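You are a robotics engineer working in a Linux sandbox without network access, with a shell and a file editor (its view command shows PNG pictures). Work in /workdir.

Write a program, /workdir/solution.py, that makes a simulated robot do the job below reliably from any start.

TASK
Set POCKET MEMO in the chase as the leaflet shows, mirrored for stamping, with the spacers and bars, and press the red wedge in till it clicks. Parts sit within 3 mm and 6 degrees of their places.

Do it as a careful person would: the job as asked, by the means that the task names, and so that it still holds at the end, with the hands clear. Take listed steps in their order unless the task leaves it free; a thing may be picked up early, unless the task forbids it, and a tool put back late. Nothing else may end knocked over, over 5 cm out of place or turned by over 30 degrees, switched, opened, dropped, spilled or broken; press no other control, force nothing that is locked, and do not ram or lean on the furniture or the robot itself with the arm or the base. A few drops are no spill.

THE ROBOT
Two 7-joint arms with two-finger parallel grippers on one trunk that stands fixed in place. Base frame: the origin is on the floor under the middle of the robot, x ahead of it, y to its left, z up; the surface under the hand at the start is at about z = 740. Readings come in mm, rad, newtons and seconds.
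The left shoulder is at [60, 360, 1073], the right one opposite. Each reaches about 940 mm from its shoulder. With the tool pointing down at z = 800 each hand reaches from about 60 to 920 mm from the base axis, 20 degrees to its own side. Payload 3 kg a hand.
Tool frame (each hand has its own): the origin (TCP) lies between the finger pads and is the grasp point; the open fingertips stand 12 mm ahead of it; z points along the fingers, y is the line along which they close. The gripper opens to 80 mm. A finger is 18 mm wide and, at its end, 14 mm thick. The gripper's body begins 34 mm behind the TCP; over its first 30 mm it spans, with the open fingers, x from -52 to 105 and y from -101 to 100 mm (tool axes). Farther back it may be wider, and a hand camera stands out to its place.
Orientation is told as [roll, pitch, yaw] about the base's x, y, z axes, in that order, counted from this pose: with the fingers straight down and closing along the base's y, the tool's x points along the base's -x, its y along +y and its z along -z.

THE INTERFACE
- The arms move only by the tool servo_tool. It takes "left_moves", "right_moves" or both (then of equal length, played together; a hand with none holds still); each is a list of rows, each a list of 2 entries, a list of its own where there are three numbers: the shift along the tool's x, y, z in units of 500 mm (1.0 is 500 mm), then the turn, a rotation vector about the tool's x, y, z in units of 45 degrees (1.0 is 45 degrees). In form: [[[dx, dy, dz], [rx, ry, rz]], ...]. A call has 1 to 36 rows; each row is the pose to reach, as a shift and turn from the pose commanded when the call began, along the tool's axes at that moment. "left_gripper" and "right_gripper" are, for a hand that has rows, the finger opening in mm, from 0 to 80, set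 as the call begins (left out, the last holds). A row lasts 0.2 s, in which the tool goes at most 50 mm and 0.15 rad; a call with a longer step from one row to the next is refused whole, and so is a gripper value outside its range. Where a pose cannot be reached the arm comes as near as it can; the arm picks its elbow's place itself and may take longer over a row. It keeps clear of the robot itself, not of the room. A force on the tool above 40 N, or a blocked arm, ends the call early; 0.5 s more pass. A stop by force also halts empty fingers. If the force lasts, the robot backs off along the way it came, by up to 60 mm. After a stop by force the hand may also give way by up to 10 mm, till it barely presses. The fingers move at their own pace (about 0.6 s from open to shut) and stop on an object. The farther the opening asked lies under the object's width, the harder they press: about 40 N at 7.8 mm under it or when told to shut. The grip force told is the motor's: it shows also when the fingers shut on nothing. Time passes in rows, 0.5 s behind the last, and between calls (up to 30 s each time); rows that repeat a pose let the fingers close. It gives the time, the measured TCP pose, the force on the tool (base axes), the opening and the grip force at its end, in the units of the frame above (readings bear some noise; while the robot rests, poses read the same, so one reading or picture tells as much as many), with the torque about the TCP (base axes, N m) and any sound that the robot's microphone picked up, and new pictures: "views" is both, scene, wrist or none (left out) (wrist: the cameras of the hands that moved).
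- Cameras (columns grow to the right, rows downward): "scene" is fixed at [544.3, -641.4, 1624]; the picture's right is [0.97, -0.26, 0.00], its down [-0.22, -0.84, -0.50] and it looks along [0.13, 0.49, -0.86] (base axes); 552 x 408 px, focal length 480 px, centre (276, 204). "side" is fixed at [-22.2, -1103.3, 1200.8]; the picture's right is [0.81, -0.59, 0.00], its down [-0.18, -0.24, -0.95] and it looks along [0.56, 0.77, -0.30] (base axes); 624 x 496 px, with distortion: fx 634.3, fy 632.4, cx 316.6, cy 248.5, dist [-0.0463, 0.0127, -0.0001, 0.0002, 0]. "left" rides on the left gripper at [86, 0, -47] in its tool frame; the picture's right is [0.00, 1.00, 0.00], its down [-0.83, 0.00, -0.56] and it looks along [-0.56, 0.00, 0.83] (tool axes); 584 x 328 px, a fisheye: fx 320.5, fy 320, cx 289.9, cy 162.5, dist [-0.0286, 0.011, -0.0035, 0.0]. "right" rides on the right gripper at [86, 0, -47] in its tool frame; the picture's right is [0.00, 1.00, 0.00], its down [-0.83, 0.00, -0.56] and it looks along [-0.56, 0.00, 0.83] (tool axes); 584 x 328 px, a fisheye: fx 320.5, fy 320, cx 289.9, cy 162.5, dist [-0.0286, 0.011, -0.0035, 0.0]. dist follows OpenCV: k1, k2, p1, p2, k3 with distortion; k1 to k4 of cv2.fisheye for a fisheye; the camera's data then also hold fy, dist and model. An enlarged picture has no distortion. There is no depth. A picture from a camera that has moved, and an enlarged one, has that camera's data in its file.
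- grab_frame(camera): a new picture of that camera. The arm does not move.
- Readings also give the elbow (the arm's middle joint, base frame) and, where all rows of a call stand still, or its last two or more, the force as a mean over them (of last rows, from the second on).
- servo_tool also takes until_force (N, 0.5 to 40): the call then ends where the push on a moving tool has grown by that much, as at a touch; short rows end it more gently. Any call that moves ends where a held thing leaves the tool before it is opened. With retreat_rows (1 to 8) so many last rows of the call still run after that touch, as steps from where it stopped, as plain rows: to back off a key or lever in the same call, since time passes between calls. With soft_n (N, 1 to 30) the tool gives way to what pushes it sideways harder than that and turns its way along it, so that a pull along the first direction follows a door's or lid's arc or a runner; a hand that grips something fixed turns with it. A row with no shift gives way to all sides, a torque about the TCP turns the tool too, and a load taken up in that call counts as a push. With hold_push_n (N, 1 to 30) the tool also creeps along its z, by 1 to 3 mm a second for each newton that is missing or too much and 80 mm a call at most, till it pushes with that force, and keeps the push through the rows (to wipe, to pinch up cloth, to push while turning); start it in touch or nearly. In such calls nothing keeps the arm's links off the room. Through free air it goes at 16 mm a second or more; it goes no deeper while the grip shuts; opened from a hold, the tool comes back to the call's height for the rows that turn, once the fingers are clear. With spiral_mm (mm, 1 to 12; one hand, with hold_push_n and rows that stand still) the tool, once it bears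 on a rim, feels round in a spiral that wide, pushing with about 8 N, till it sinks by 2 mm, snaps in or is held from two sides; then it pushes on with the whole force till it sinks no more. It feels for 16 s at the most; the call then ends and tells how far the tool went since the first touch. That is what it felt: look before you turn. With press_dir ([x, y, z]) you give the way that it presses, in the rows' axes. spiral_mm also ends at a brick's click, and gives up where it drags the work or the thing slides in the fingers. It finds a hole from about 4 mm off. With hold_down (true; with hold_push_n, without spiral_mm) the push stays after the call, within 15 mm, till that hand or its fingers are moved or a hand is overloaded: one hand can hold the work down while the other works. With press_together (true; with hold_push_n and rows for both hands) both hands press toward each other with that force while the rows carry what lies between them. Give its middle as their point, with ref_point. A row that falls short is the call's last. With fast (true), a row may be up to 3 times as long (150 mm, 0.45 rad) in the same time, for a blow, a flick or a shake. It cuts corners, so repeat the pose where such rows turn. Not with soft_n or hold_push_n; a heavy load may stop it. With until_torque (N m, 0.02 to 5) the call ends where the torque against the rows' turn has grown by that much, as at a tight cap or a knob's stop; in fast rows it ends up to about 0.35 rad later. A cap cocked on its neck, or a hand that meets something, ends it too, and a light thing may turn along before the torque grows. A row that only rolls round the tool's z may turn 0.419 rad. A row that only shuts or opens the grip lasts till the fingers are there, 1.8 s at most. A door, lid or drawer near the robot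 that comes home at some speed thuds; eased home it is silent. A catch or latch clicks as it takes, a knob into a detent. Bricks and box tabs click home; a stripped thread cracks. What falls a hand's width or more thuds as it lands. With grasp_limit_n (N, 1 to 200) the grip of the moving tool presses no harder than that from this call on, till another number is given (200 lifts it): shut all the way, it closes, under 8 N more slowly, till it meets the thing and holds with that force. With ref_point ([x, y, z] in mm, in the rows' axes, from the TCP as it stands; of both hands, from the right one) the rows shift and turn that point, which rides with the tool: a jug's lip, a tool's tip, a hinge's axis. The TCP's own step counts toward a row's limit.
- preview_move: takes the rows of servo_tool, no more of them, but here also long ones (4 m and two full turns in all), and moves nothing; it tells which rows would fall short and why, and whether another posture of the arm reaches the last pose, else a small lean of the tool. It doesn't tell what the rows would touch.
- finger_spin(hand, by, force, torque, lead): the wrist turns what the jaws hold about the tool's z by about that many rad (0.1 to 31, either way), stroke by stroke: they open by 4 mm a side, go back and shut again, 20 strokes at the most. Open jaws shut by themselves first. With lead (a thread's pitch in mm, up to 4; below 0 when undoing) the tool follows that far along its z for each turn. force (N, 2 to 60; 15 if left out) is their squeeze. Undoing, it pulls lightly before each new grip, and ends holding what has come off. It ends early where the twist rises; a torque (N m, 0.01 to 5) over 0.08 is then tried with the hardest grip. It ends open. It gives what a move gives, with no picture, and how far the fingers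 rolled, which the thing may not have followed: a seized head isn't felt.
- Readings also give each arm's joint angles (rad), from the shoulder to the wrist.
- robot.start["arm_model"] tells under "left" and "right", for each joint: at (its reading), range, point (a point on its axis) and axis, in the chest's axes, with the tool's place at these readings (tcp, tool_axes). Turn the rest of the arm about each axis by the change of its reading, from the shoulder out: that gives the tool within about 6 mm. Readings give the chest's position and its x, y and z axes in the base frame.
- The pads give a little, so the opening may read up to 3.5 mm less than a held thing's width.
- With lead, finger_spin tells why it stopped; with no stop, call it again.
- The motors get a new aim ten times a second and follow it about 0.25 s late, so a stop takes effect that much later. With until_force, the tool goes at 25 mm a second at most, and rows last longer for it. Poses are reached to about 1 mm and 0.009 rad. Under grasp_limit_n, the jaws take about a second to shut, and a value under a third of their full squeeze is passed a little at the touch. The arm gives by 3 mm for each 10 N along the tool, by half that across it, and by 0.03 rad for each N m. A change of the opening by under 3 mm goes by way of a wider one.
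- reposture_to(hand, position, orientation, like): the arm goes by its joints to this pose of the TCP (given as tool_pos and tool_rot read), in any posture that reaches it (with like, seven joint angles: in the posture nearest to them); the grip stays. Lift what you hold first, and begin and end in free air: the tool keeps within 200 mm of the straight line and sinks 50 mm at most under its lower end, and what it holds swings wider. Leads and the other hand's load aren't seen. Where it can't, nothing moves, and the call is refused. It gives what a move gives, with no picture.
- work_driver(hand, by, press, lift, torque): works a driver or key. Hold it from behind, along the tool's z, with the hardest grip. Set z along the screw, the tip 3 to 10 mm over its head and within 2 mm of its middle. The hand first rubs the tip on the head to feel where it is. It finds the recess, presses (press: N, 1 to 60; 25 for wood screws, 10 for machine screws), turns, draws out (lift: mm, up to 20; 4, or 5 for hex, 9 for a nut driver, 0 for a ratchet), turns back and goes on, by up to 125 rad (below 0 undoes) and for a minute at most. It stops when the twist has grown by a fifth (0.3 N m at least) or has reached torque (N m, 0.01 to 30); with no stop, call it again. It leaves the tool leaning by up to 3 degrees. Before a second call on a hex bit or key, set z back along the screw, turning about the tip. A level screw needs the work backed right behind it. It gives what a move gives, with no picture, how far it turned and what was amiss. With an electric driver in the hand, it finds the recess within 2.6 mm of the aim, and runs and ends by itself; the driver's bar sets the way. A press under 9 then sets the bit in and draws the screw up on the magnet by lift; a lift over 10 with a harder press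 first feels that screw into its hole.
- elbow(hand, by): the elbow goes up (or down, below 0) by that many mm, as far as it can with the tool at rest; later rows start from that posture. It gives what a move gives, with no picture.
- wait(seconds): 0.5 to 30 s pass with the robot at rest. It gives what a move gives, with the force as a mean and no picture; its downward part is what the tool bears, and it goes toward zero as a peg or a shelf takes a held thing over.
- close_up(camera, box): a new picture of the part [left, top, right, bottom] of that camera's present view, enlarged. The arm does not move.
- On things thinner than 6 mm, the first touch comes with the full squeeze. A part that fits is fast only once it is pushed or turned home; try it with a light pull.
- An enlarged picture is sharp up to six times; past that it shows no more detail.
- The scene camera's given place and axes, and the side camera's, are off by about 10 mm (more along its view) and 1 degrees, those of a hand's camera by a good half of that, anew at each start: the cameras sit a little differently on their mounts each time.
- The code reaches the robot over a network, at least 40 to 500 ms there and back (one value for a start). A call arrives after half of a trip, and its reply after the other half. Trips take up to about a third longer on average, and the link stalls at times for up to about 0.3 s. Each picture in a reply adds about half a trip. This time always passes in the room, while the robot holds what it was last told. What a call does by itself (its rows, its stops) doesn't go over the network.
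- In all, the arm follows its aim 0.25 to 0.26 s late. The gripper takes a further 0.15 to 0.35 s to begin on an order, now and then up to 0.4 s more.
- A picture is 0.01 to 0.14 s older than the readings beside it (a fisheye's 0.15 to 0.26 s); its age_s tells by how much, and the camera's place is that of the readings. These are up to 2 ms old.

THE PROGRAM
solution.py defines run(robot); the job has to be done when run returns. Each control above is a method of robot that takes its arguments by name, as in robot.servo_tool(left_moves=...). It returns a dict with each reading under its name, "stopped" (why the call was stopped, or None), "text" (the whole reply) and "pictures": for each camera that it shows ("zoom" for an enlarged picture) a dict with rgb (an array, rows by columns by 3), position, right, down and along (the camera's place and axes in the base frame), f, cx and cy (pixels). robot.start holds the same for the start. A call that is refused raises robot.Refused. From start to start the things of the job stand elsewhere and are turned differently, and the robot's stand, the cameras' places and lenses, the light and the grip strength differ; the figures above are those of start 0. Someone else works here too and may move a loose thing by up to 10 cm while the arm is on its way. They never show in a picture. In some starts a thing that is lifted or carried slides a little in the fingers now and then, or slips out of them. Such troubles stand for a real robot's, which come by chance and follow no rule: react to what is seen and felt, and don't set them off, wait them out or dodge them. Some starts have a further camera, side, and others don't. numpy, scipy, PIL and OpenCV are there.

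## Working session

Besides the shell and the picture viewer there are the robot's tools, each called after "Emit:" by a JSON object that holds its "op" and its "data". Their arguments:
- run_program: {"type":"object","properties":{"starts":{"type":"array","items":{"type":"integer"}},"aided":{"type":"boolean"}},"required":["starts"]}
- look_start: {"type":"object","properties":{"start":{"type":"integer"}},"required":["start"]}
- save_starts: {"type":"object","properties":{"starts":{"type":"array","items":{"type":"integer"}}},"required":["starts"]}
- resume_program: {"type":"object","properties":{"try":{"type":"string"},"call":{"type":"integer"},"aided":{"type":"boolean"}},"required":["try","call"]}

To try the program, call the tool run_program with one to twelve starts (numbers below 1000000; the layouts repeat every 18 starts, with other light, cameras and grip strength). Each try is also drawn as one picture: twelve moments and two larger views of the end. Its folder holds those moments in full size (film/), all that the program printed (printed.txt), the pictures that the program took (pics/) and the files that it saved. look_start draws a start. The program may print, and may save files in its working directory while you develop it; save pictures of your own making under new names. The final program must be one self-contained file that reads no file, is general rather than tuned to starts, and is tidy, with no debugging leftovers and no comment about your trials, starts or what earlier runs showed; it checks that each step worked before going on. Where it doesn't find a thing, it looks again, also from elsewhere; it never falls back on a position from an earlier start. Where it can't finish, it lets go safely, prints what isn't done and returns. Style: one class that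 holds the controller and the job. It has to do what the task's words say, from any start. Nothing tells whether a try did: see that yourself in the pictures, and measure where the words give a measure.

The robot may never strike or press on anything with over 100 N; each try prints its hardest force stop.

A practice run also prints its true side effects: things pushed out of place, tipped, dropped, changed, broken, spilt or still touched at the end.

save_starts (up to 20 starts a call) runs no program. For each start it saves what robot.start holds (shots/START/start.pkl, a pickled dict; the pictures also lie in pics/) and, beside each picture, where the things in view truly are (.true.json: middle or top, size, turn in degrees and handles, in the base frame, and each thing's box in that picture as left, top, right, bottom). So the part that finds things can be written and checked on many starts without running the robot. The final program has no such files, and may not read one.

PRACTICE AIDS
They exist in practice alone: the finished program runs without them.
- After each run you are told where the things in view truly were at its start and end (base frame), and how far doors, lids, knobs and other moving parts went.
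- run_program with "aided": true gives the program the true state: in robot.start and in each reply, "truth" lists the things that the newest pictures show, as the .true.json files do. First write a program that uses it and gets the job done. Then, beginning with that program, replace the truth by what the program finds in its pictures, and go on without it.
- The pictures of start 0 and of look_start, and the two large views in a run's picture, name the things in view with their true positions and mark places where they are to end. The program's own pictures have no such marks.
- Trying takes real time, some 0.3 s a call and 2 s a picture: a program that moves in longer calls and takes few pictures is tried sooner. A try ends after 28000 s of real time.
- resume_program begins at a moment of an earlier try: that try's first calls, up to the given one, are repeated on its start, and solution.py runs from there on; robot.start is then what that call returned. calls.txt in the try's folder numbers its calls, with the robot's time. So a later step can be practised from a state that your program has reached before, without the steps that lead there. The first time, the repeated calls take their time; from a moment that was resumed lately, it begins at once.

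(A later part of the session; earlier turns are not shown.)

```bash
cd /workdir && sed -n 1,420p src/b_job.py
```

```text
# ---------------------------------------------------------------- the job

def lay_out():
    """The place of each part in the chase, in the order of the leaflet's steps."""
    slots, back, behind = [], INNER_DEPTH / 2, WALL_HEIGHT
    for line in LINES:
        right = (INNER_WIDTH if len(line) > 1 else SIZE[line[0]][0]) / 2
        for index, kind in enumerate(line):
            width, depth, height = SIZE[kind]
            slots.append(SimpleNamespace(kind=kind, pose=frame((right - width / 2, back - depth / 2, height / 2)),
                                         first=index == 0, last=index == len(line) - 1, behind=behind, filled=None))
            right -= width
        back, behind = back - depth, height
    return slots


def setting_grips(slot):
    """Poses of the tool, in the part's frame, that leave room for the fingers at the slot."""
    width, _, height = SIZE[slot.kind]
    top = height / 2 + TIP
    if slot.kind == "wedge":
        return [hand_pose((0, -2, top - 10), np.pi / 2)]
    if slot.kind == "wide bar":
        return [hand_pose((0, 0, top - 9), yaw) for yaw in (0, np.pi)]
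    if slot.kind == "narrow bar":  # by the end that lies beside a low spacer
        return [hand_pose((np.cos(yaw) * width / 2, 0, top - 6), yaw) for yaw in (0, np.pi)]
    aside = 0 if slot.first else width / 2 - PAD_HALF_WIDTH - (4 if slot.last else 3)
    return [hand_pose((aside, 0, top - (7.5 if slot.kind in GLYPH else 6)), yaw) for yaw in (0, np.pi)]


def likenesses(kind, pose):
    """The poses in which a part looks and serves the same, the most upright first."""
    turns = [frame()]
    if kind == "O" or kind not in GLYPH:
        turns.append(frame(yaw=np.pi))
    if kind not in GLYPH:
        turns += [frame(pitch=np.pi), frame(roll=np.pi)]
    return sorted((pose @ turn for turn in turns), key=lambda other: -round(other[2, 2], 3))


def rested(kind, pose):
    """The pose shifted to stand over the origin, touching the level of it."""
    return nudged(pose, extent(kind, pose)[2] / 2 * UP - pose[:3, 3])


def shifting_grips(kind, pose):
    """Poses of the tool, in the frame of a part that lies anyhow, that would hold it; with a cost, the least first."""
    size, grips = np.array(SIZE[kind]), []
    axes = [axis for axis in range(3) if abs(pose[2, axis]) < 0.55 and size[axis] < 60]
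    for axis, way, askew, tilt in product(axes, (-1, 1), range(-36, 37, 12), range(-30, 51, 5)):
        across = way * pose[:3, axis]
        if askew and abs(tilt) < 20:  # closing askew of the faces is only for reaching far
            continue
        level = frame(pose[:3, 3], heading(across) + (askew - 90) * DEG, roll=np.arcsin(across[2]))
        length, width, height = extent(kind, inv(level) @ pose)
        grip = inv(pose) @ level @ hand_pose((0, 0, 0), tilt=tilt * DEG) @ frame((0, 0, -TIP))
        for depth, slide in product((3, 6, 9, 12), np.linspace(-1, 1, 9)):
            moved = nudged(grip, (level[:3, :3] @ (slide * length / 2, 0, height / 2 - depth)) @ pose[:3, :3])
            area = 4 * (abs(apply(moved, PAD_POINTS)) < size / 2).all(1).sum()
            if area > 45 and width < 66 and not (askew and abs(slide) * length > 6):
                grips.append((abs(askew) + abs(tilt) / 4 + abs(slide) * length / 5 + 1500 / area
                              + 12 * (axis == 2 and kind in GLYPH), moved))
    return sorted(grips, key=lambda grip: grip[0])


def ways_down(kind, grip, turns):
    """How a gripped part can be left within so many quarter turns of upright.

    Gives the index of its resting, and its pose as it is let go, leaning where the hand needs that.
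    """
    hand = apply(grip, np.r_[finger_points(30), BODY_POINTS])
    for index, rest in enumerate(RESTINGS):
        tool = rest @ grip
        uprightness = rest[2, 2] if kind in GLYPH else abs(rest[2, 2])
        if uprightness < 0.5 - turns or abs(tool[2, 1]) > 0.1 or tool[2, 2] > -0.2:
            continue
        for angle in -np.sign(tool[2, 0]) * np.arange(0, 25, 4) * DEG:
            lean = rested(kind, nudged(rest, np.r_[0, 0, 0, angle * tool[:3, 1]]))
            heights = apply(lean, hand)[:, 2]
            if heights.min() > 1.2 and heights[-len(BODY_POINTS):].min() > 6:
                yield index, lean
                break


class Typesetter:
    def __init__(self, robot):
        self.robot = robot
        self.now = robot.start
        self.arms = [SimpleNamespace(name=name, side=side, shoulder=np.array([60, 360 * side, 1073.0]), mount=MOUNT,
                                     rest=hand_pose((380, 390 * side, 1080)), resting=False, held=None)
                     for name, side in (("right", -1), ("left", 1))]
        for arm in self.arms:
            arm.aim = self.tool(arm)
        self.table = TABLE_GUESS
        self.chase = self.leaflet = None
        self.galleys, self.parts = [], []
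        self.slots = lay_out()
        self.clicked = False

    # ------------------------------------------------------------ moving

    def reading(self, arm, name):
        return np.array(self.now[f"{arm.name}_{name}"], float)

    def tool(self, arm):
        return hand_pose(self.reading(arm, "tool_pos"), *self.reading(arm, "tool_rot")[::-1])

    def mid_yaw(self, arm, position):
        """The hand's yaw with the last joint in the middle of its range."""
        return heading(position - arm.shoulder) - arm.side * 45 * DEG

    def angles(self, arm, pose):
        """Yaw, tilt and roll of a tool pose, the yaw on the turn that the wrist can make."""
        roll, tilt, yaw = Rotation.from_matrix((pose @ FINGERS_DOWN)[:3, :3]).as_euler("xyz")
        middle = self.mid_yaw(arm, pose[:3, 3])
        return np.array([middle + wrap(yaw - middle), tilt, roll])

    def wrist(self, arm, pose):
        flange = pose[:3, 3] - WRIST_BACK * pose[:3, 2]
        outward = flange - arm.shoulder
        outward -= (outward @ pose[:3, 2]) * pose[:3, 2]
        return flange - WRIST_ASIDE * outward / norm(outward), outward

    def reaches(self, arm, pose, spare=0.0):
        wrist, outward = self.wrist(arm, pose)
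        twist = wrap(heading(-outward @ pose[:3, :3]) + arm.side * 45 * DEG)
        return (380 + spare < norm(wrist - arm.shoulder) < ARM_LENGTH - spare
                and abs(twist) < (153 - spare / 2) * DEG and arm.side * pose[1, 3] > -230)

    def path(self, arm, start, goal, step):
        one, other = self.angles(arm, start), self.angles(arm, goal)
        shift = goal[:3, 3] - start[:3, 3]
        count = int(max(norm(shift) / step, norm(other - one) / min(0.13, 0.02 * step))) + 1
        return [hand_pose(start[:3, 3] + shift * k / count, *one + (other - one) * k / count)
                for k in range(1, count + 1)]

    def move(self, arm, *goals, step=35.0, opening=None, settle=0, **options):
        """Goes through the goals at step mm a row; tells whether the hand went all the way."""
        poses = [arm.aim]
        for goal in goals:
            poses += self.path(arm, poses[-1], goal, step)
        poses = poses[1:] + poses[-1:] * settle
        if opening is not None:
            options[f"{arm.name}_gripper"] = float(np.clip(opening, 0, 80))
        arm.resting = False
        for first in range(0, len(poses), 36):
            batch = poses[first:first + 36]
            rows = [[(row[:3, 3] / 500).tolist(), (Rotation.from_matrix(row[:3, :3]).as_rotvec() / (45 * DEG)).tolist()]
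                    for row in inv(arm.aim) @ batch]
            self.now = self.robot.servo_tool(**{f"{arm.name}_moves": rows}, **options)
            error = self.tool(arm)[:3, 3] - batch[-1][:3, 3]
            if self.now["stopped"] or "short" in self.now["text"] or norm(error) > 15:
                arm.aim = self.tool(arm)
                return False
            # Rows count from the robot's own aim, which is known only roughly after a stop.
            arm.aim = nudged(batch[-1], error * (0.3 if settle and step > 10 else 0))
        return True

    def trim(self, arm, goal, step=12.0):
        """Goes to a pose, and makes up for what the friction in the joints leaves of the way."""
        for _ in range(4):
            self.move(arm, goal, step=step, settle=1)
            error = (self.tool(arm) - goal)[:3, 3]
            if abs(error).max() < 0.75 or norm(self.reading(arm, "ft_force")) > 4:
                break
            arm.aim, step = nudged(goal, 0.7 * error), 1.5

    def lifted(self, pose, height=CARRY_HEIGHT):
        return nudged(pose, UP * max(0, self.table + height - pose[2, 3]))

    def travel(self, arm, goal, opening=None):
        """Takes the hand to a pose in free air, round the leaflet and with the other arm out of the way."""
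        for other in self.arms:
            if other is not arm and not other.resting and goal is not arm.rest:
                self.park(other)

        def drawn_back(pose):
            away = self.leaflet[:3, 1] if self.leaflet is not None else np.zeros(3)
            ahead = (pose[:3, 3] - self.leaflet[:3, 3]) @ away + 170 if away.any() else 0
            return nudged(pose, 20 * UP - away * max(ahead, 40))

        def room_along(route):
            poses = [pose for one, other in zip(route, route[1:]) for pose in self.path(arm, one, other, 25)]
            return min(self.room(arm, poses, width, solids).min(), 8) - 50 * sum(
                not self.reaches(arm, pose, -5) for pose in poses)

        start, solids = self.lifted(arm.aim), self.solids()
        width = max(self.reading(arm, "gripper_width"), opening or 0)
        ways = [[], [drawn_back(start)], [drawn_back(goal)], [drawn_back(start), drawn_back(goal)]]
        route = max(([start, *way, goal] for way in ways), key=room_along)
        if not self.move(arm, *route, step=25 if arm.held else 42, opening=opening, settle=3):
            raise LookupError(f"the {arm.name} hand was stopped on its way")

    def park(self, arm):
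        self.travel(arm, arm.rest)
        arm.resting = True

    # ------------------------------------------------------------ what stands in the way

    def fixtures(self):
        solids = []
        for galley, quarter in product(self.galleys, range(4)):
            rim = galley @ frame(yaw=quarter * np.pi / 2) @ frame((GALLEY_WIDTH / 2 - 2, 0, GALLEY_RIM / 2))
            solids.append((rim, (6, GALLEY_WIDTH, GALLEY_RIM)))
        if self.chase is not None:
            solids += placed(self.chase, model("chase").solids) + self.forme()
        return solids + self.leaflet_solids()

    def leaflet_solids(self):
        if self.leaflet is None:
            return []
        slab = self.leaflet @ frame(roll=LEAFLET_SLOPE) @ frame((0, LEAFLET_LENGTH / 2, -60))
        return [(slab, (LEAFLET_WIDTH + 16, LEAFLET_LENGTH, 124))]

    def forme(self):
        return [(self.chase @ slot.filled, SIZE[slot.kind]) for slot in self.slots if slot.filled is not None]

    def loose_solids(self, but=None):
        return [(part.pose, np.add(SIZE[part.kind], 2 * RELIEF * UP)) for part in self.parts
                if part.score > 0.5 and (but is None or norm((part.pose - but.pose)[:3, 3]) > 12)]

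    def solids(self, but=None):
        ground = [(frame((0, 0, self.table - 100)), (4000, 4000, 200))]
        ground += [(galley, (GALLEY_WIDTH, GALLEY_WIDTH, 2 * GALLEY_FLOOR)) for galley in self.galleys]
        return ground + self.fixtures() + self.loose_solids(but)

    def room(self, arm, poses, opening, solids):
        """The room to spare round the hand, for each of several poses."""
        fingers = finger_points(opening)
        points = np.array([[*apply(pose, np.r_[fingers, BODY_POINTS]), self.wrist(arm, pose)[0]] for pose in poses])
        return (clearance(points, solids) - np.r_[[0] * len(fingers), [5] * len(BODY_POINTS), 75]).min(1)

    def support(self, point):
        """The height of the surface under a point."""
        if (abs(apply(inv(self.chase), point)[:2]) < (INNER_WIDTH / 2, INNER_DEPTH / 2)).all():
            return self.chase[2, 3]
        on_galley = any((abs(apply(inv(galley), point)[:2]) < GALLEY_WIDTH / 2).all() for galley in self.galleys)
        return self.table + GALLEY_FLOOR * on_galley

    # ------------------------------------------------------------ looking

    def picture(self, arm, target=None, half=None):
        """An enlarged picture from the hand's camera: of half mm round a target, or as wide as can be."""
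        middle, radius = np.array([290.0, 164.0]), 164.0
        if target is not None:
            sight = apply(inv(self.tool(arm) @ arm.mount), target)
            radius = np.clip(320 * half / norm(sight), 50, 164)
            middle = middle + 320 * np.arctan2(norm(sight[:2]), sight[2]) * sight[:2] / (norm(sight[:2]) + 1e-6)
            middle = np.clip(middle, radius, np.array([584, 328]) - radius)
        box = [round(edge) for edge in (*(middle.round() - int(radius)), *(middle.round() + int(radius)))]
        shot = self.robot.close_up(camera=arm.name, box=box)["pictures"]["zoom"]
        tool = self.tool(arm)
        axes = Rotation.from_matrix(np.transpose([shot["right"], shot["down"], shot["along"]])).as_matrix()
        tool[:3, :3] = axes @ MOUNT[:3, :3].T
        return SimpleNamespace(arm=arm, tool=tool, camera=tool @ arm.mount, focal=shot["f"],
                               centre=np.array([shot["cx"], shot["cy"]]),
                               image=cv2.GaussianBlur(np.float32(shot["rgb"]), (0, 0), 0.8),
                               fingers=placed(tool, finger_solids(self.reading(arm, "gripper_width"))))

    def viewpoint(self, arm, target, distance, yaw, tilt=28 * DEG, pull=1.0):
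        """A free pose of the hand with the target in sight, turned about as asked."""
        def at(turn, lean):
            pose = hand_pose(target, turn, lean)
            return pose @ frame(distance * np.array([0.47, 0, -0.883]) - MOUNT[:3, 3])

        choices = product(yaw + np.arange(-180, 180, 20) * DEG, np.arange(-35, 36, 7) * DEG)
        solids = self.solids()
        for choice in sorted(choices, key=lambda c: pull * abs(c[0] - yaw) + abs(c[1] - tilt)):
            pose = at(*choice)
            if self.reaches(arm, pose, 20) and self.room(arm, [pose], 80, solids)[0] > 15:
                return pose
        raise LookupError("there is no place to look from")

    def overview(self, shift=(0, 0)):
        """Pictures of the whole table from above."""
        views = []
        for arm, columns in zip(self.arms, ((-520, -290, -60), (170, 400))):
            rows = [(450, 34), (590, 24), (660, 5)]
            for y in columns:
                for x, tilt in rows:
                    camera = (x + shift[0], y + shift[1], self.table + 390)
                    pose = hand_pose(camera, 0, tilt * DEG) @ frame(-MOUNT[:3, 3])
                    while pose[0, 3] > 450 and not self.reaches(arm, pose, 15):
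                        pose[0, 3] -= 10
                    self.travel(arm, pose, opening=80)
                    views.append(self.picture(arm))
                rows.reverse()
        return views

    def mosaic(self, views, height):
        centre = np.array([700, -50, height])
        tops = np.array([top_view(view, centre, 660, 3) for view in views])
        return np.ma.median(np.ma.masked_invalid(tops), axis=0).filled(np.nan), centre, 3

    def calibrate(self, arm):
        """Finds how the camera sits on the hand from views of the chase, and feels for the chase's floor."""
        middle = self.chase[:3, 3]
        across = heading(self.chase[:, 1]) - arm.side * 90 * DEG
        views = []
        for aside in (-100, 100):
            self.travel(arm, self.viewpoint(arm, middle + (-60, -aside * arm.side, 0), 290, 0.0, 7 * DEG), 80)
            views.append(self.picture(arm, middle, 105))
        for yaw, tilt, distance in ((0, 0, 170), (across, -10, 170), (across, 25, 190), (2 * across, 25, 220)):
            self.travel(arm, self.viewpoint(arm, middle, distance, yaw, tilt * DEG, pull=3))
            views.append(self.picture(arm, middle, 100))
        mount, found = fit_mount(views, MOUNT, self.chase)
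        if found.share < 0.6:
            raise LookupError(f"the {arm.name} camera does not make out the chase")
        self.chase = found.pose
        above = hand_pose(self.chase[:3, 3] + (TIP + 9) * UP, across)
        if not self.reaches(arm, above):
            above = hand_pose(above[:3, 3] + (-20, 25 * arm.side, 0), across)
        self.travel(arm, self.lifted(above), opening=0)
        self.move(arm, above, step=12, settle=2)
        if self.move(arm, nudged(above, -20 * UP), step=1, until_force=3):
            raise LookupError("the floor of the chase was not felt")
        floor = self.tool(arm)[2, 3] - TIP
        arm.mount, found = fit_mount(views, mount, self.chase, floor)
        self.chase, self.table = found.pose, floor - FLOOR_HEIGHT

    def get_bearings(self, attempt):
        views = self.overview(np.multiply(attempt, (-20, 25)))
        # The tab and the leaflet face away from the setter.
        self.chase = find_chase(*self.mosaic(views, self.table + 10), np.arange(-132, -45, 3) * DEG)
        if self.chase is None:
            raise LookupError("the chase is not in sight")
        self.leaflet = find_leaflet(*self.mosaic(views, self.table), self.chase)
        for arm in self.arms[::-1]:
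            self.calibrate(arm)
        for view in views:
            view.camera = view.tool @ view.arm.mount
        self.leaflet = find_leaflet(*self.mosaic(views, self.table), self.chase)
        self.galleys = [nudged(pose, -5 * UP) for pose in find_galleys(*self.mosaic(views, self.table + 5))]
        self.take_stock(views)

    def detect(self, view, centre, half):
        """Whatever looks like a loose part in one view."""
        def standing(kind, face, rest, relief=0.0):
            height = extent(kind, rest)[2]
            top = along_sight(view, face[:3, 3], self.support(face[:3, 3]) + height + relief)
            return frame(top - (height / 2 + relief) * UP, heading(face[:, 0])) @ rest

        def in_the_open(pose, solids):
            points = pose[:3, 3] + np.array([0 * UP, (self.support(pose[:3, 3]) + 4 - pose[2, 3]) * UP])
            return (clearance(points, solids).min() > 2
                    and not hidden(points, view.camera[:3, 3], self.leaflet_solids()).any())

        parts, solids = [], self.fixtures()
        for score, letter, face in find_types(view, centre, half, self.table):
            pose = standing(letter, face, frame(), RELIEF)
            if in_the_open(pose, self.forme()):
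                parts.append(SimpleNamespace(kind=letter, pose=pose, score=score))
                solids.append((pose, np.add(SIZE[letter], 6)))
        for kind in {slot.kind for slot in self.slots if slot.filled is None and slot.kind not in GLYPH}:
            hits = [(score, standing(kind, face, RESTINGS[index]))
                    for score, index, face in find_blocks(view, centre, half, self.table, kind) if score > 0.25]
            for score, pose in [hit for hit in hits if in_the_open(hit[1], solids)][:5]:
                found = fit([view], kind, pose, solids, reach=3)
                parts.append(SimpleNamespace(kind=kind, pose=found.pose, score=score * (0.3 + 0.7 * found.share)))
        return parts

    def note(self, parts):
        """Keeps the best of the sightings that share a place."""
        self.parts = []
        for part in sorted(parts, key=lambda part: -part.score - (part.kind in GLYPH)):
            rivals = [(other.pose, SIZE[other.kind]) for other in self.parts]
            if clearance(part.pose[:3, 3], rivals) > 1.5:
                self.parts.append(part)

    def take_stock(self, views):
        self.note([part for view in views for part in
                   self.detect(view, along_sight(view, apply(view.camera, UP), self.table), 260)])

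    def examine(self, part):
        """Looks closely at a part and its neighbours; gives the part as it lies now, or None."""
        place = part.pose[:3, 3]
        arm = min(self.arms, key=lambda arm: norm(place - arm.shoulder) + 90 * arm.resting)
        first = self.viewpoint(arm, place, 200, self.angles(arm, arm.aim)[0], pull=0.15)
        self.travel(arm, first, opening=80)
        sightings = self.detect(self.picture(arm, place, 130), place, 125)
        self.note(sightings + [other for other in self.parts if norm(other.pose[:3, 3] - place) > 45])
        near = [other for other in self.parts if other.kind == part.kind and norm(other.pose[:3, 3] - place) < 45]
        if not near:
            return None
        part, half = near[0], max(SIZE[part.kind]) / 2 + 20
        views = [self.picture(arm, part.pose[:3, 3], half)]
        beside = [first @ frame(shift) for shift in ((0, 70, 0), (0, -70, 0), (70, 0, -20), (-70, 0, -20))]
        self.travel(arm, max(beside, key=lambda pose: 100 * self.reaches(arm, pose, 10)
                             + min(15, self.room(arm, [pose], 80, self.solids())[0])))
        views.append(self.picture(arm, part.pose[:3, 3], half))
        found = self.recognise(views, part)
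        if found.share < (0.6 if part.kind in GLYPH else 0.45):
            part.score = 0.0
            return None
        part.pose, part.score = found.pose, 1.0
        return part

    def recognise(self, views, part):
        """Fits a part to close views; a long block is tried on both of its long faces."""
        poses = [part.pose]
        if max(SIZE[part.kind]) > 30:
            rolled = part.pose @ frame(roll=np.pi / 2)
            poses.append(nudged(rolled, UP * (extent(part.kind, rolled) - extent(part.kind, part.pose)) / 2))
        solids = self.fixtures() + self.loose_solids(part)
        fits = [fit(views, part.kind, pose, solids, reach=3, slack=(2, 0.004)) for pose in poses]
        return max(fits, key=lambda found: found.share + 0.1 * abs(found.pose[2, 2]))

    def locate(self, kind):
        for attempt in range(3):
            if attempt:
                self.take_stock(self.overview(np.multiply(attempt - 1, (-40, 50))))
            for _ in range(4):
                choices = [part for part in self.parts if part.kind == kind and part.score > 0.45 - 0.15 * attempt]
                part = choices and self.examine(max(choices, key=lambda part: part.score))
                if part:
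                    return part
        raise RuntimeError(f"the {kind} is nowhere to be seen")
```

```bash
cd /workdir && sed -n 421,900p src/b_job.py
```

```text
    def refit_chase(self, arm):
        solids = self.forme() + self.loose_solids()
        if arm.held:
            solids.append((self.tool(arm) @ arm.held.pose, np.add(SIZE[arm.held.kind], 3)))
        view = self.picture(arm, self.chase[:3, 3], 95)
        fits = [fit([view], "chase", self.chase, solids, reach, turn * DEG, slack=(0.01, 0.0001))
                for reach, turn in ((2, 1.5), (12, 8))]
        found = max(fits, key=lambda found: found.share)
        if found.share < 0.42:
            raise LookupError("the chase is not where it was")
        self.chase = frame((*found.pose[:2, 3], self.chase[2, 3]), heading(found.pose[:, 0]))
        return view

    # ------------------------------------------------------------ choosing grips

    def grasp(self, arm, kind, pose, grip, solids):
        """A way to take a part that lies at pose with that grip, or None."""
        tool = pose @ grip
        if not (self.reaches(arm, tool) and self.reaches(arm, self.lifted(tool))):
            return None
        width = abs(grip[:3, 1]) @ SIZE[kind]
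        for gap in (14, 8, 4):
            room = self.room(arm, [tool, nudged(tool, 15 * UP)], width + gap, solids).min()
            if room > (1.5 if gap > 4 else 0):
                cost = 14 - gap + 3 * arm.resting + norm(tool[:3, 3] - arm.shoulder) / 50
                return SimpleNamespace(arm=arm, pose=pose, grip=grip, width=width, opening=width + gap, cost=cost,
                                       spot=None)
        return None

    def direct_grasp(self, slot, pose, solids):
        """The best grasp with which a part can go straight to its slot, or None."""
        grasps = [self.grasp(arm, slot.kind, like, grip, solids)
                  for arm, grip, like in product(self.arms, setting_grips(slot), likenesses(slot.kind, pose))
                  if like[2, 2] > 0.99 and self.reaches(arm, self.chase @ slot.pose @ grip, 6)]
        return min(filter(None, grasps), key=lambda grasp: grasp.cost, default=None)

    def free_spots(self, part):
        """Clear places on the table between the arms."""
        grid = np.array(list(product(np.arange(-230, 120, 20), np.arange(-400, 401, 20), [0]))) + (
            self.chase[0, 3], 0, self.table + 5)
        room = clearance(grid, self.fixtures() + self.loose_solids(part)) - max(SIZE[part.kind]) / 2
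        merit = np.minimum(room, 45) - 0.08 * norm(grid[:, :2] - (520, 0), axis=1)
        hits = [(merit[i], None, frame(grid[i])) for i in np.argsort(-merit)[:150]
                if room[i] > 15 and self.support(grid[i]) == self.table]
        return [(*pose[:2, 3], self.table) for _, _, pose in distinct(hits, 70)[:6]]

    def shifting_grasp(self, slot, pose, solids, spots, carries):
        """A grasp, with a free spot to leave the part at, that gets it to its slot in so many carries, or None."""
        @lru_cache(None)
        def leads_on(rest, index):
            return self.shifting_grasp(slot, places[index] @ rested(slot.kind, RESTINGS[rest]), solids, spots[:2],
                                       carries - 1)

        if carries == 1:
            return self.direct_grasp(slot, pose, solids)
        places = [frame(spot, yaw * DEG) for spot in spots for yaw in sorted(range(-180, 180, 30), key=abs)]
        best, tried = None, 0
        for (cost, grip), arm in product(shifting_grips(slot.kind, pose), self.arms):
            if tried > 40 or (best and cost + 16 > best.cost):
                break
            ways = list(ways_down(slot.kind, grip, carries - 2))
            grasp = ways and self.grasp(arm, slot.kind, pose, grip, solids)
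            if not grasp or (best and grasp.cost + cost >= best.cost):
                continue
            tried += 1
            for (rest, lean), (index, place) in product(ways, enumerate(places)):
                down = self.grasp(arm, slot.kind, nudged(place @ lean, UP), grip, solids)
                if down and down.opening > down.width + 10 and leads_on(rest, index):
                    grasp.spot = place @ lean, place @ rested(slot.kind, RESTINGS[rest])
                    best, grasp.cost = grasp, grasp.cost + cost
                    break
        return best

    # ------------------------------------------------------------ taking and leaving parts

    def take(self, part, grasp):
        arm, pose = grasp.arm, grasp.pose
        self.travel(arm, self.lifted(pose @ grasp.grip), grasp.opening)
        view = self.picture(arm, pose[:3, 3], max(SIZE[part.kind]) / 2 + 16)
        found = fit([view], part.kind, pose, self.fixtures() + self.loose_solids(part), 3, slack=(0.05, 0.001))
        if found.share < (0.55 if part.kind in GLYPH else 0.35):
            raise LookupError(f"the {part.kind} has moved")
        tool = found.pose @ grasp.grip
        self.trim(arm, nudged(tool, 16 * UP))
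        if not self.move(arm, tool, step=3, until_force=6, settle=2):
            raise LookupError(f"something is in the way of the fingers at the {part.kind}")
        self.move(arm, opening=0, step=1, settle=6)
        self.parts = [other for other in self.parts if other is not part]
        arm.held = SimpleNamespace(kind=part.kind, pose=inv(self.tool(arm)) @ found.pose, width=grasp.width,
                                   origin=found.pose)
        self.check_grip(arm)

    def check_grip(self, arm):
        if not -4 < self.reading(arm, "gripper_width") - arm.held.width < 1.5:
            raise LookupError(f"the {arm.held.kind} is not in the fingers as it should be")

    def view_held(self, arm):
        """Measures how the part sits between the fingers."""
        held = arm.held
        self.check_grip(arm)
        pinched = held.pose[:3, abs(held.pose[1, :3]).argmax()]
        squared = nudged(held.pose, np.r_[0, -held.pose[1, 3], 0, np.cross(pinched * np.sign(pinched[1]), (0, 1, 0))])
        tool = self.tool(arm)
        view = self.picture(arm, (tool @ squared)[:3, 3], max(SIZE[held.kind]) / 2 + 15)
        found = fit([view], held.kind, view.tool @ squared, reach=3, turn=10 * DEG,
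                    axes=view.tool[:3, [2, 0, 1]], slack=(0.3, 0.004))
        if found.share < 0.45:
            raise LookupError(f"the {held.kind} has slid in the fingers")
        # One view tells little about distance, so the part is mostly taken to have kept its place along the pads.
        seen = inv(view.tool) @ found.pose
        sight = seen[:3, 3] - arm.mount[:3, 3]
        held.pose = nudged(seen, sight * 0.75 * np.clip(squared[0, 3] - seen[0, 3], -3, 3) / sight[0])

    def put_down(self, arm, leaning, standing):
        held = arm.held
        tool = leaning @ inv(held.pose)
        self.travel(arm, self.lifted(tool))
        self.check_grip(arm)
        self.move(arm, nudged(tool, 10 * UP), step=10)
        self.move(arm, nudged(tool, -1.5 * UP), step=1.2, until_force=3)
        self.move(arm, opening=held.width + 14, step=1, settle=5)
        arm.held = None
        self.parts.append(SimpleNamespace(kind=held.kind, pose=standing, score=1.1))
        self.move(arm, self.lifted(arm.aim), step=10)

    # ------------------------------------------------------------ setting

    def holding(self, arm, slot, offset):
        """The pose of the tool that gives the held part that offset from its slot."""
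        return self.chase @ slot.pose @ offset @ inv(arm.held.pose)

    def offset(self, slot, pose):
        """A pose of a part, relative to its slot."""
        offsets = likenesses(slot.kind, inv(self.chase @ slot.pose) @ pose)
        return max(offsets, key=np.trace)

    def ease(self, arm, slot, *offsets, force=4):
        """Guides the held part along a way that ought to be free but for its very end."""
        if not self.move(arm, *(self.holding(arm, slot, offset) for offset in offsets), step=2.5, until_force=force):
            missing = (offsets[-1] - self.offset(slot, self.tool(arm) @ arm.held.pose))[:3, 3]
            if norm(missing) > 3:
                raise LookupError(f"the {slot.kind} met something on its way into the chase")
            arm.held.pose = arm.held.pose @ frame((missing[2] - 0.5) * UP)

    def feel(self, arm, slot, contact, way):
        """Moves the held part one way until it touches, as it should at contact, and learns from that how it sits."""
        way = np.array(way, float)
        if self.move(arm, self.holding(arm, slot, nudged(contact, 4.5 * way)), step=0.7, until_force=2.5):
            raise LookupError(f"the {slot.kind} found nothing to rest against")
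        missing = (contact - self.offset(slot, self.tool(arm) @ arm.held.pose))[:3, 3] @ way
        if abs(missing) > 3.5:
            raise LookupError(f"the {slot.kind} came to rest too early")
        arm.held.pose = arm.held.pose @ frame(missing * way)

    def fingertips(self, arm, slot):
        """Where in the chase the fingertips would be with the held part in its slot."""
        points = finger_points(arm.held.width)
        return apply(slot.pose @ inv(arm.held.pose), points[points[:, 2] == TIP])

    def release(self, arm, slot, short=0.0):
        """Lets go of the part, which counts as loose until it is seen in its slot."""
        self.move(arm, opening=arm.held.width + 6, step=1, settle=5)
        arm.held = None
        part = SimpleNamespace(kind=slot.kind, pose=self.chase @ slot.pose @ frame((0, -short, 0)), score=1.1)
        self.parts.append(part)
        self.move(arm, self.lifted(arm.aim, FLOOR_HEIGHT + 28 + TIP), step=4)
        return part

    def set_sort(self, arm, slot):
        """Slides a type or spacer up to its neighbour; the last of a line follows the left wall into its gap.

        Behind the wide bar the fingers have no room to open, so the part is left short of it.
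        """
        short = SWING if slot.behind > WALL_HEIGHT else 0
        z = max(1.3, slot.behind + 1.5 - self.fingertips(arm, slot)[:, 2].min())
        beside = slot.pose[0, 3] + SIZE[slot.kind][0] / 2 - self.fingertips(arm, slot)[:, 0].max()
        x, y = (min(4, beside - 1.3), -23.7) if slot.last else (-6, -max(3.5, short))
        self.trim(arm, self.holding(arm, slot, frame((x, y, 27))))
        self.ease(arm, slot, frame((x, y, z)))
        if slot.last:
            self.feel(arm, slot, frame((-1.05, y, z)), (-1, 0, 0))
            self.trim(arm, self.holding(arm, slot, frame((-1.05, y, z))), step=1.5)
            self.ease(arm, slot, *(frame((x, y, z)) for x, y in ((-2, y), (-2, -18), (-0.6, -12), (-0.6, -short - 2))))
        else:
            self.feel(arm, slot, frame((0, y, z)), (1, 0, 0))
        self.trim(arm, self.holding(arm, slot, frame((-0.6 if slot.last else 0.3, -short, z))), step=1.5)
        return self.release(arm, slot, short)

    def push(self, arm, slot, part, axis):
        """Pushes a part home along its line (axis 0) or toward the tab (axis 1) with the outside of the fingers."""
        way, size = np.eye(3)[axis], np.array(SIZE[slot.kind])
        start = self.offset(slot, part.pose)[:3, 3] * (1, 1, 0)
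        if size[0] > 60:  # a bar, with the lower corners of both fingers
            lean = 25 * DEG * (slot.kind == "narrow bar")
            tool = hand_pose((0, 0, 9.5 if lean else 4), np.pi / 2, lean) @ frame((PAD_HALF_WIDTH, 0, -TIP))
        else:
            tool = hand_pose([(-PAD_HALF_WIDTH, -5, 14 + TIP), (0, -FINGER_THICKNESS, 14 + TIP)][axis],
                             (arm.side - 1) * np.pi / 2)

        def at(offset):
            return self.chase @ slot.pose @ frame(offset - size * (way + UP) / 2) @ tool

        self.travel(arm, self.lifted(at(start - 3.5 * way), 50), 40 * (size[0] > 60))
        if not self.move(arm, at(start - 3.5 * way), step=3, until_force=5):
            raise LookupError(f"there is no room for the fingers beside the {slot.kind}")
        self.move(arm, at(start * (1 - way) + 2 * way), step=1, until_force=3.5)
        self.move(arm, nudged(arm.aim, -3 * self.chase[:3, axis]), step=2)
        part.pose = self.chase @ slot.pose @ frame(start * (1 - way))

    def tilt_in(self, arm, slot, y, z, short):
        """Dips one end of a bar, leans it on its wall and lowers the other end past the opposite wall."""
        way = np.sign(arm.held.pose[0, 0])
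        length, _, height = SIZE[slot.kind]

        def at(x, low, high, short=0):
            corner = np.array([way * length / 2, 0, -height / 2])
            slope = np.arcsin((high - low) / length)
            return frame(corner + (way * x, y - short, low), pitch=way * slope) @ frame(-corner)

        self.trim(arm, self.holding(arm, slot, at(-5, 27, 36, short)))
        self.ease(arm, slot, at(-5, 5, 14.5, short), at(-5, 5, 14.5))
        self.feel(arm, slot, at(-0.1, 5, 14.5), (way, 0, 0))
        self.trim(arm, self.holding(arm, slot, at(-0.1, 5, 14.5)), step=1.5)
        self.ease(arm, slot, at(0.6, 5, 12), at(0.6, 5, max(z, 9)), at(-z / 20, 1.5, z))
        self.trim(arm, self.holding(arm, slot, at(-z / 20, 1.5, z)), step=1.5)
        return self.release(arm, slot, -y)

    def set_wide_bar(self, arm, slot):
        """Lays the bar across the middle of the open part of the chase, where the fingers have room."""
        return self.tilt_in(arm, slot, -22, 1.5, 0)

    def set_narrow_bar(self, arm, slot):
        return self.tilt_in(arm, slot, -0.5, SIZE["spacer"][2] + 0.8 - self.fingertips(arm, slot)[:, 2].min(), 3.5)

    def set_wedge(self, arm, slot):
        """Leans the wedge on the narrow bar just over the wall, and lowers it along the bar."""
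        z = max(1.5, slot.behind + 1.3 - self.fingertips(arm, slot)[:, 2].min())
        self.trim(arm, self.holding(arm, slot, frame((0, -5, 27))))
        self.ease(arm, slot, frame((0, -5, 12.4)))
        self.feel(arm, slot, frame((0, 0, 12.4)), (0, 1, 0))
        self.move(arm, self.holding(arm, slot, frame((0, 3, 12.4))), step=1)
        self.ease(arm, slot, frame((0, 3, 8)), frame((0, -0.3, 6)), frame((0, -0.3, z)), force=10)
        return self.release(arm, slot)

    def look_into_chase(self, arm):
        self.travel(arm, self.viewpoint(arm, self.chase[:3, 3], 175, self.angles(arm, arm.aim)[0], 14 * DEG), 80)
        return self.refit_chase(arm)

    def check_slot(self, arm, slot, part):
        """Looks where a part lies that was left at its slot."""
        self.look_into_chase(arm)
        view = self.picture(arm, part.pose[:3, 3], max(SIZE[slot.kind]) / 2 + 20)
        fits = [fit([view], slot.kind, pose, self.fixtures(), reach, 6 * DEG, slack=(0.1, 0.002))
                for pose, reach in ((part.pose, 2.5), (part.pose @ frame((0, -4, 0)), 8))]
        found = max(fits, key=lambda found: found.strength)
        if found.share < (0.6 if slot.kind in GLYPH else 0.45):
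            raise LookupError(f"the {slot.kind} is not where it was left")
        part.pose = found.pose

    def at_slot(self, slot, part, aside=2.0, short=1.8):
        """Whether a part lies in its slot, or no more than that to the left or short of it."""
        offset = self.offset(slot, part.pose)
        x, y, z = offset[:3, 3]
        turn = Rotation.from_matrix(offset[:3, :3]).magnitude()
        return -aside < x < 2 and -short < y < 2 and z < 2 and turn < (3 + short) * DEG

    def seat(self, arm, slot, part):
        """Pushes a part that lies short of its slot home, and checks that it is there."""
        for axis in (0, 1):
            if not self.at_slot(slot, part) and (axis or self.offset(slot, part.pose)[0, 3] < -2):
                self.push(arm, slot, part, axis)
        self.check_slot(arm, slot, part)
        if not self.at_slot(slot, part):
            raise LookupError(f"the {slot.kind} does not sit in its place")
        slot.filled = inv(self.chase) @ part.pose
        self.parts = [other for other in self.parts if other is not part]

    def set_part(self, grasp, slot):
        arm = grasp.arm
        self.travel(arm, self.lifted(self.chase @ slot.pose @ grasp.grip, CARRY_HEIGHT + 8))
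        self.view_held(arm)
        self.refit_chase(arm)
        setter = {"wide bar": self.set_wide_bar, "narrow bar": self.set_narrow_bar, "wedge": self.set_wedge}
        self.seat(arm, slot, setter.get(slot.kind, self.set_sort)(arm, slot))

    def bring(self, slot):
        """One carry of a part: into its slot, or to a spot from where it can be set."""
        part = self.locate(slot.kind)
        if self.at_slot(slot, part, 2 if slot.last else 9, 25 if slot.kind == "wide bar" else 13):
            return self.seat(min(self.arms, key=lambda arm: arm.resting), slot, part)
        solids, spots = self.solids(but=part), self.free_spots(part)
        plans = (self.shifting_grasp(slot, part.pose, solids, spots, carries) for carries in (1, 2, 3, 4))
        grasp = next(filter(None, plans), None)
        if not grasp:
            raise LookupError(f"the {slot.kind} cannot be gripped where it lies")
        self.take(part, grasp)
        if grasp.spot:
            self.put_down(grasp.arm, *grasp.spot)
        else:
            self.set_part(grasp, slot)

    def press_wedge(self, attempt):
        slot = self.slots[-1]
        top = self.chase @ slot.filled @ hand_pose((0, 0, SIZE["wedge"][2] / 2 + TIP), np.pi / 2)
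        arm = min((arm for arm in self.arms if self.reaches(arm, top)), key=lambda arm: arm.resting)
        self.travel(arm, self.lifted(top), opening=0)
        self.move(arm, nudged(top, 12 * UP), step=12, settle=2)
        self.move(arm, nudged(top, -15 * UP), step=0.8, until_force=22 + 6 * attempt)
        self.clicked = any(sound in self.now["text"] for sound in ("click", "snap"))
        self.move(arm, self.lifted(arm.aim), step=10)

    def inspect(self):
        """The parts of the locked forme that are not seen in their places."""
        view, amiss = self.look_into_chase(min(self.arms, key=lambda arm: arm.resting)), []
        for slot in self.slots:
            pose, slot.filled = self.chase @ slot.filled, None
            found = fit([view], slot.kind, pose, self.fixtures(), 2, 3 * DEG, slack=(0.1, 0.002))
            slot.filled = inv(self.chase) @ pose
            if found.share < 0.4 or norm(self.offset(slot, found.pose)[:2, 3]) > 3:
                amiss.append(slot.kind)
        return amiss

    def recover(self):
        """Lifts the hands clear, and lays what they still hold on a free spot."""
        for arm in self.arms:
            held = arm.held
            if held and self.reading(arm, "gripper_width") < 5:
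                arm.held = None
                self.parts.append(SimpleNamespace(kind=held.kind, pose=frame((*arm.aim[:2, 3], self.table)), score=1.1))
            if not arm.resting:
                self.move(arm, self.lifted(arm.aim), step=8, settle=1)
            if arm.held:
                self.put_down(arm, held.origin, held.origin)

    def persist(self, step, done, tries):
        """Repeats a step, clearing up after each setback, until it is done."""
        attempt = 0
        while not done():
            if attempt == tries:
                raise RuntimeError("a step failed again and again")
            try:
                if attempt:
                    self.recover()
                step(attempt)
            except (LookupError, self.robot.Refused) as setback:
                print(f"Trying again: {setback}.")
            attempt += 1

    def stand_clear(self, _):
        self.recover()
        for arm in self.arms:
            if not arm.resting:
                self.park(arm)

    def work(self):
        try:
            self.persist(self.get_bearings, lambda: self.parts, 3)
            for slot in self.slots:
                self.persist(lambda _: self.bring(slot), lambda: slot.filled is not None, 10)
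            self.persist(self.press_wedge, lambda: self.clicked, 3)
            amiss = self.inspect()
            print("The wedge has clicked;", f"not seen in place: {', '.join(amiss)}." if amiss else "all is in place.")
        except (RuntimeError, LookupError, self.robot.Refused) as problem:
            missing = [slot.kind for slot in self.slots if slot.filled is None]
            print(f"Stopped, as {problem}. Not set: {', '.join(missing) or 'nothing'}.",
                  "The wedge has clicked." if self.clicked else "The wedge is not locked.")
        try:
            self.persist(self.stand_clear, lambda: all(arm.resting for arm in self.arms), 3)
        except RuntimeError:
            print("The hands could not be drawn back.")


def run(robot):
    Typesetter(robot).work()
```

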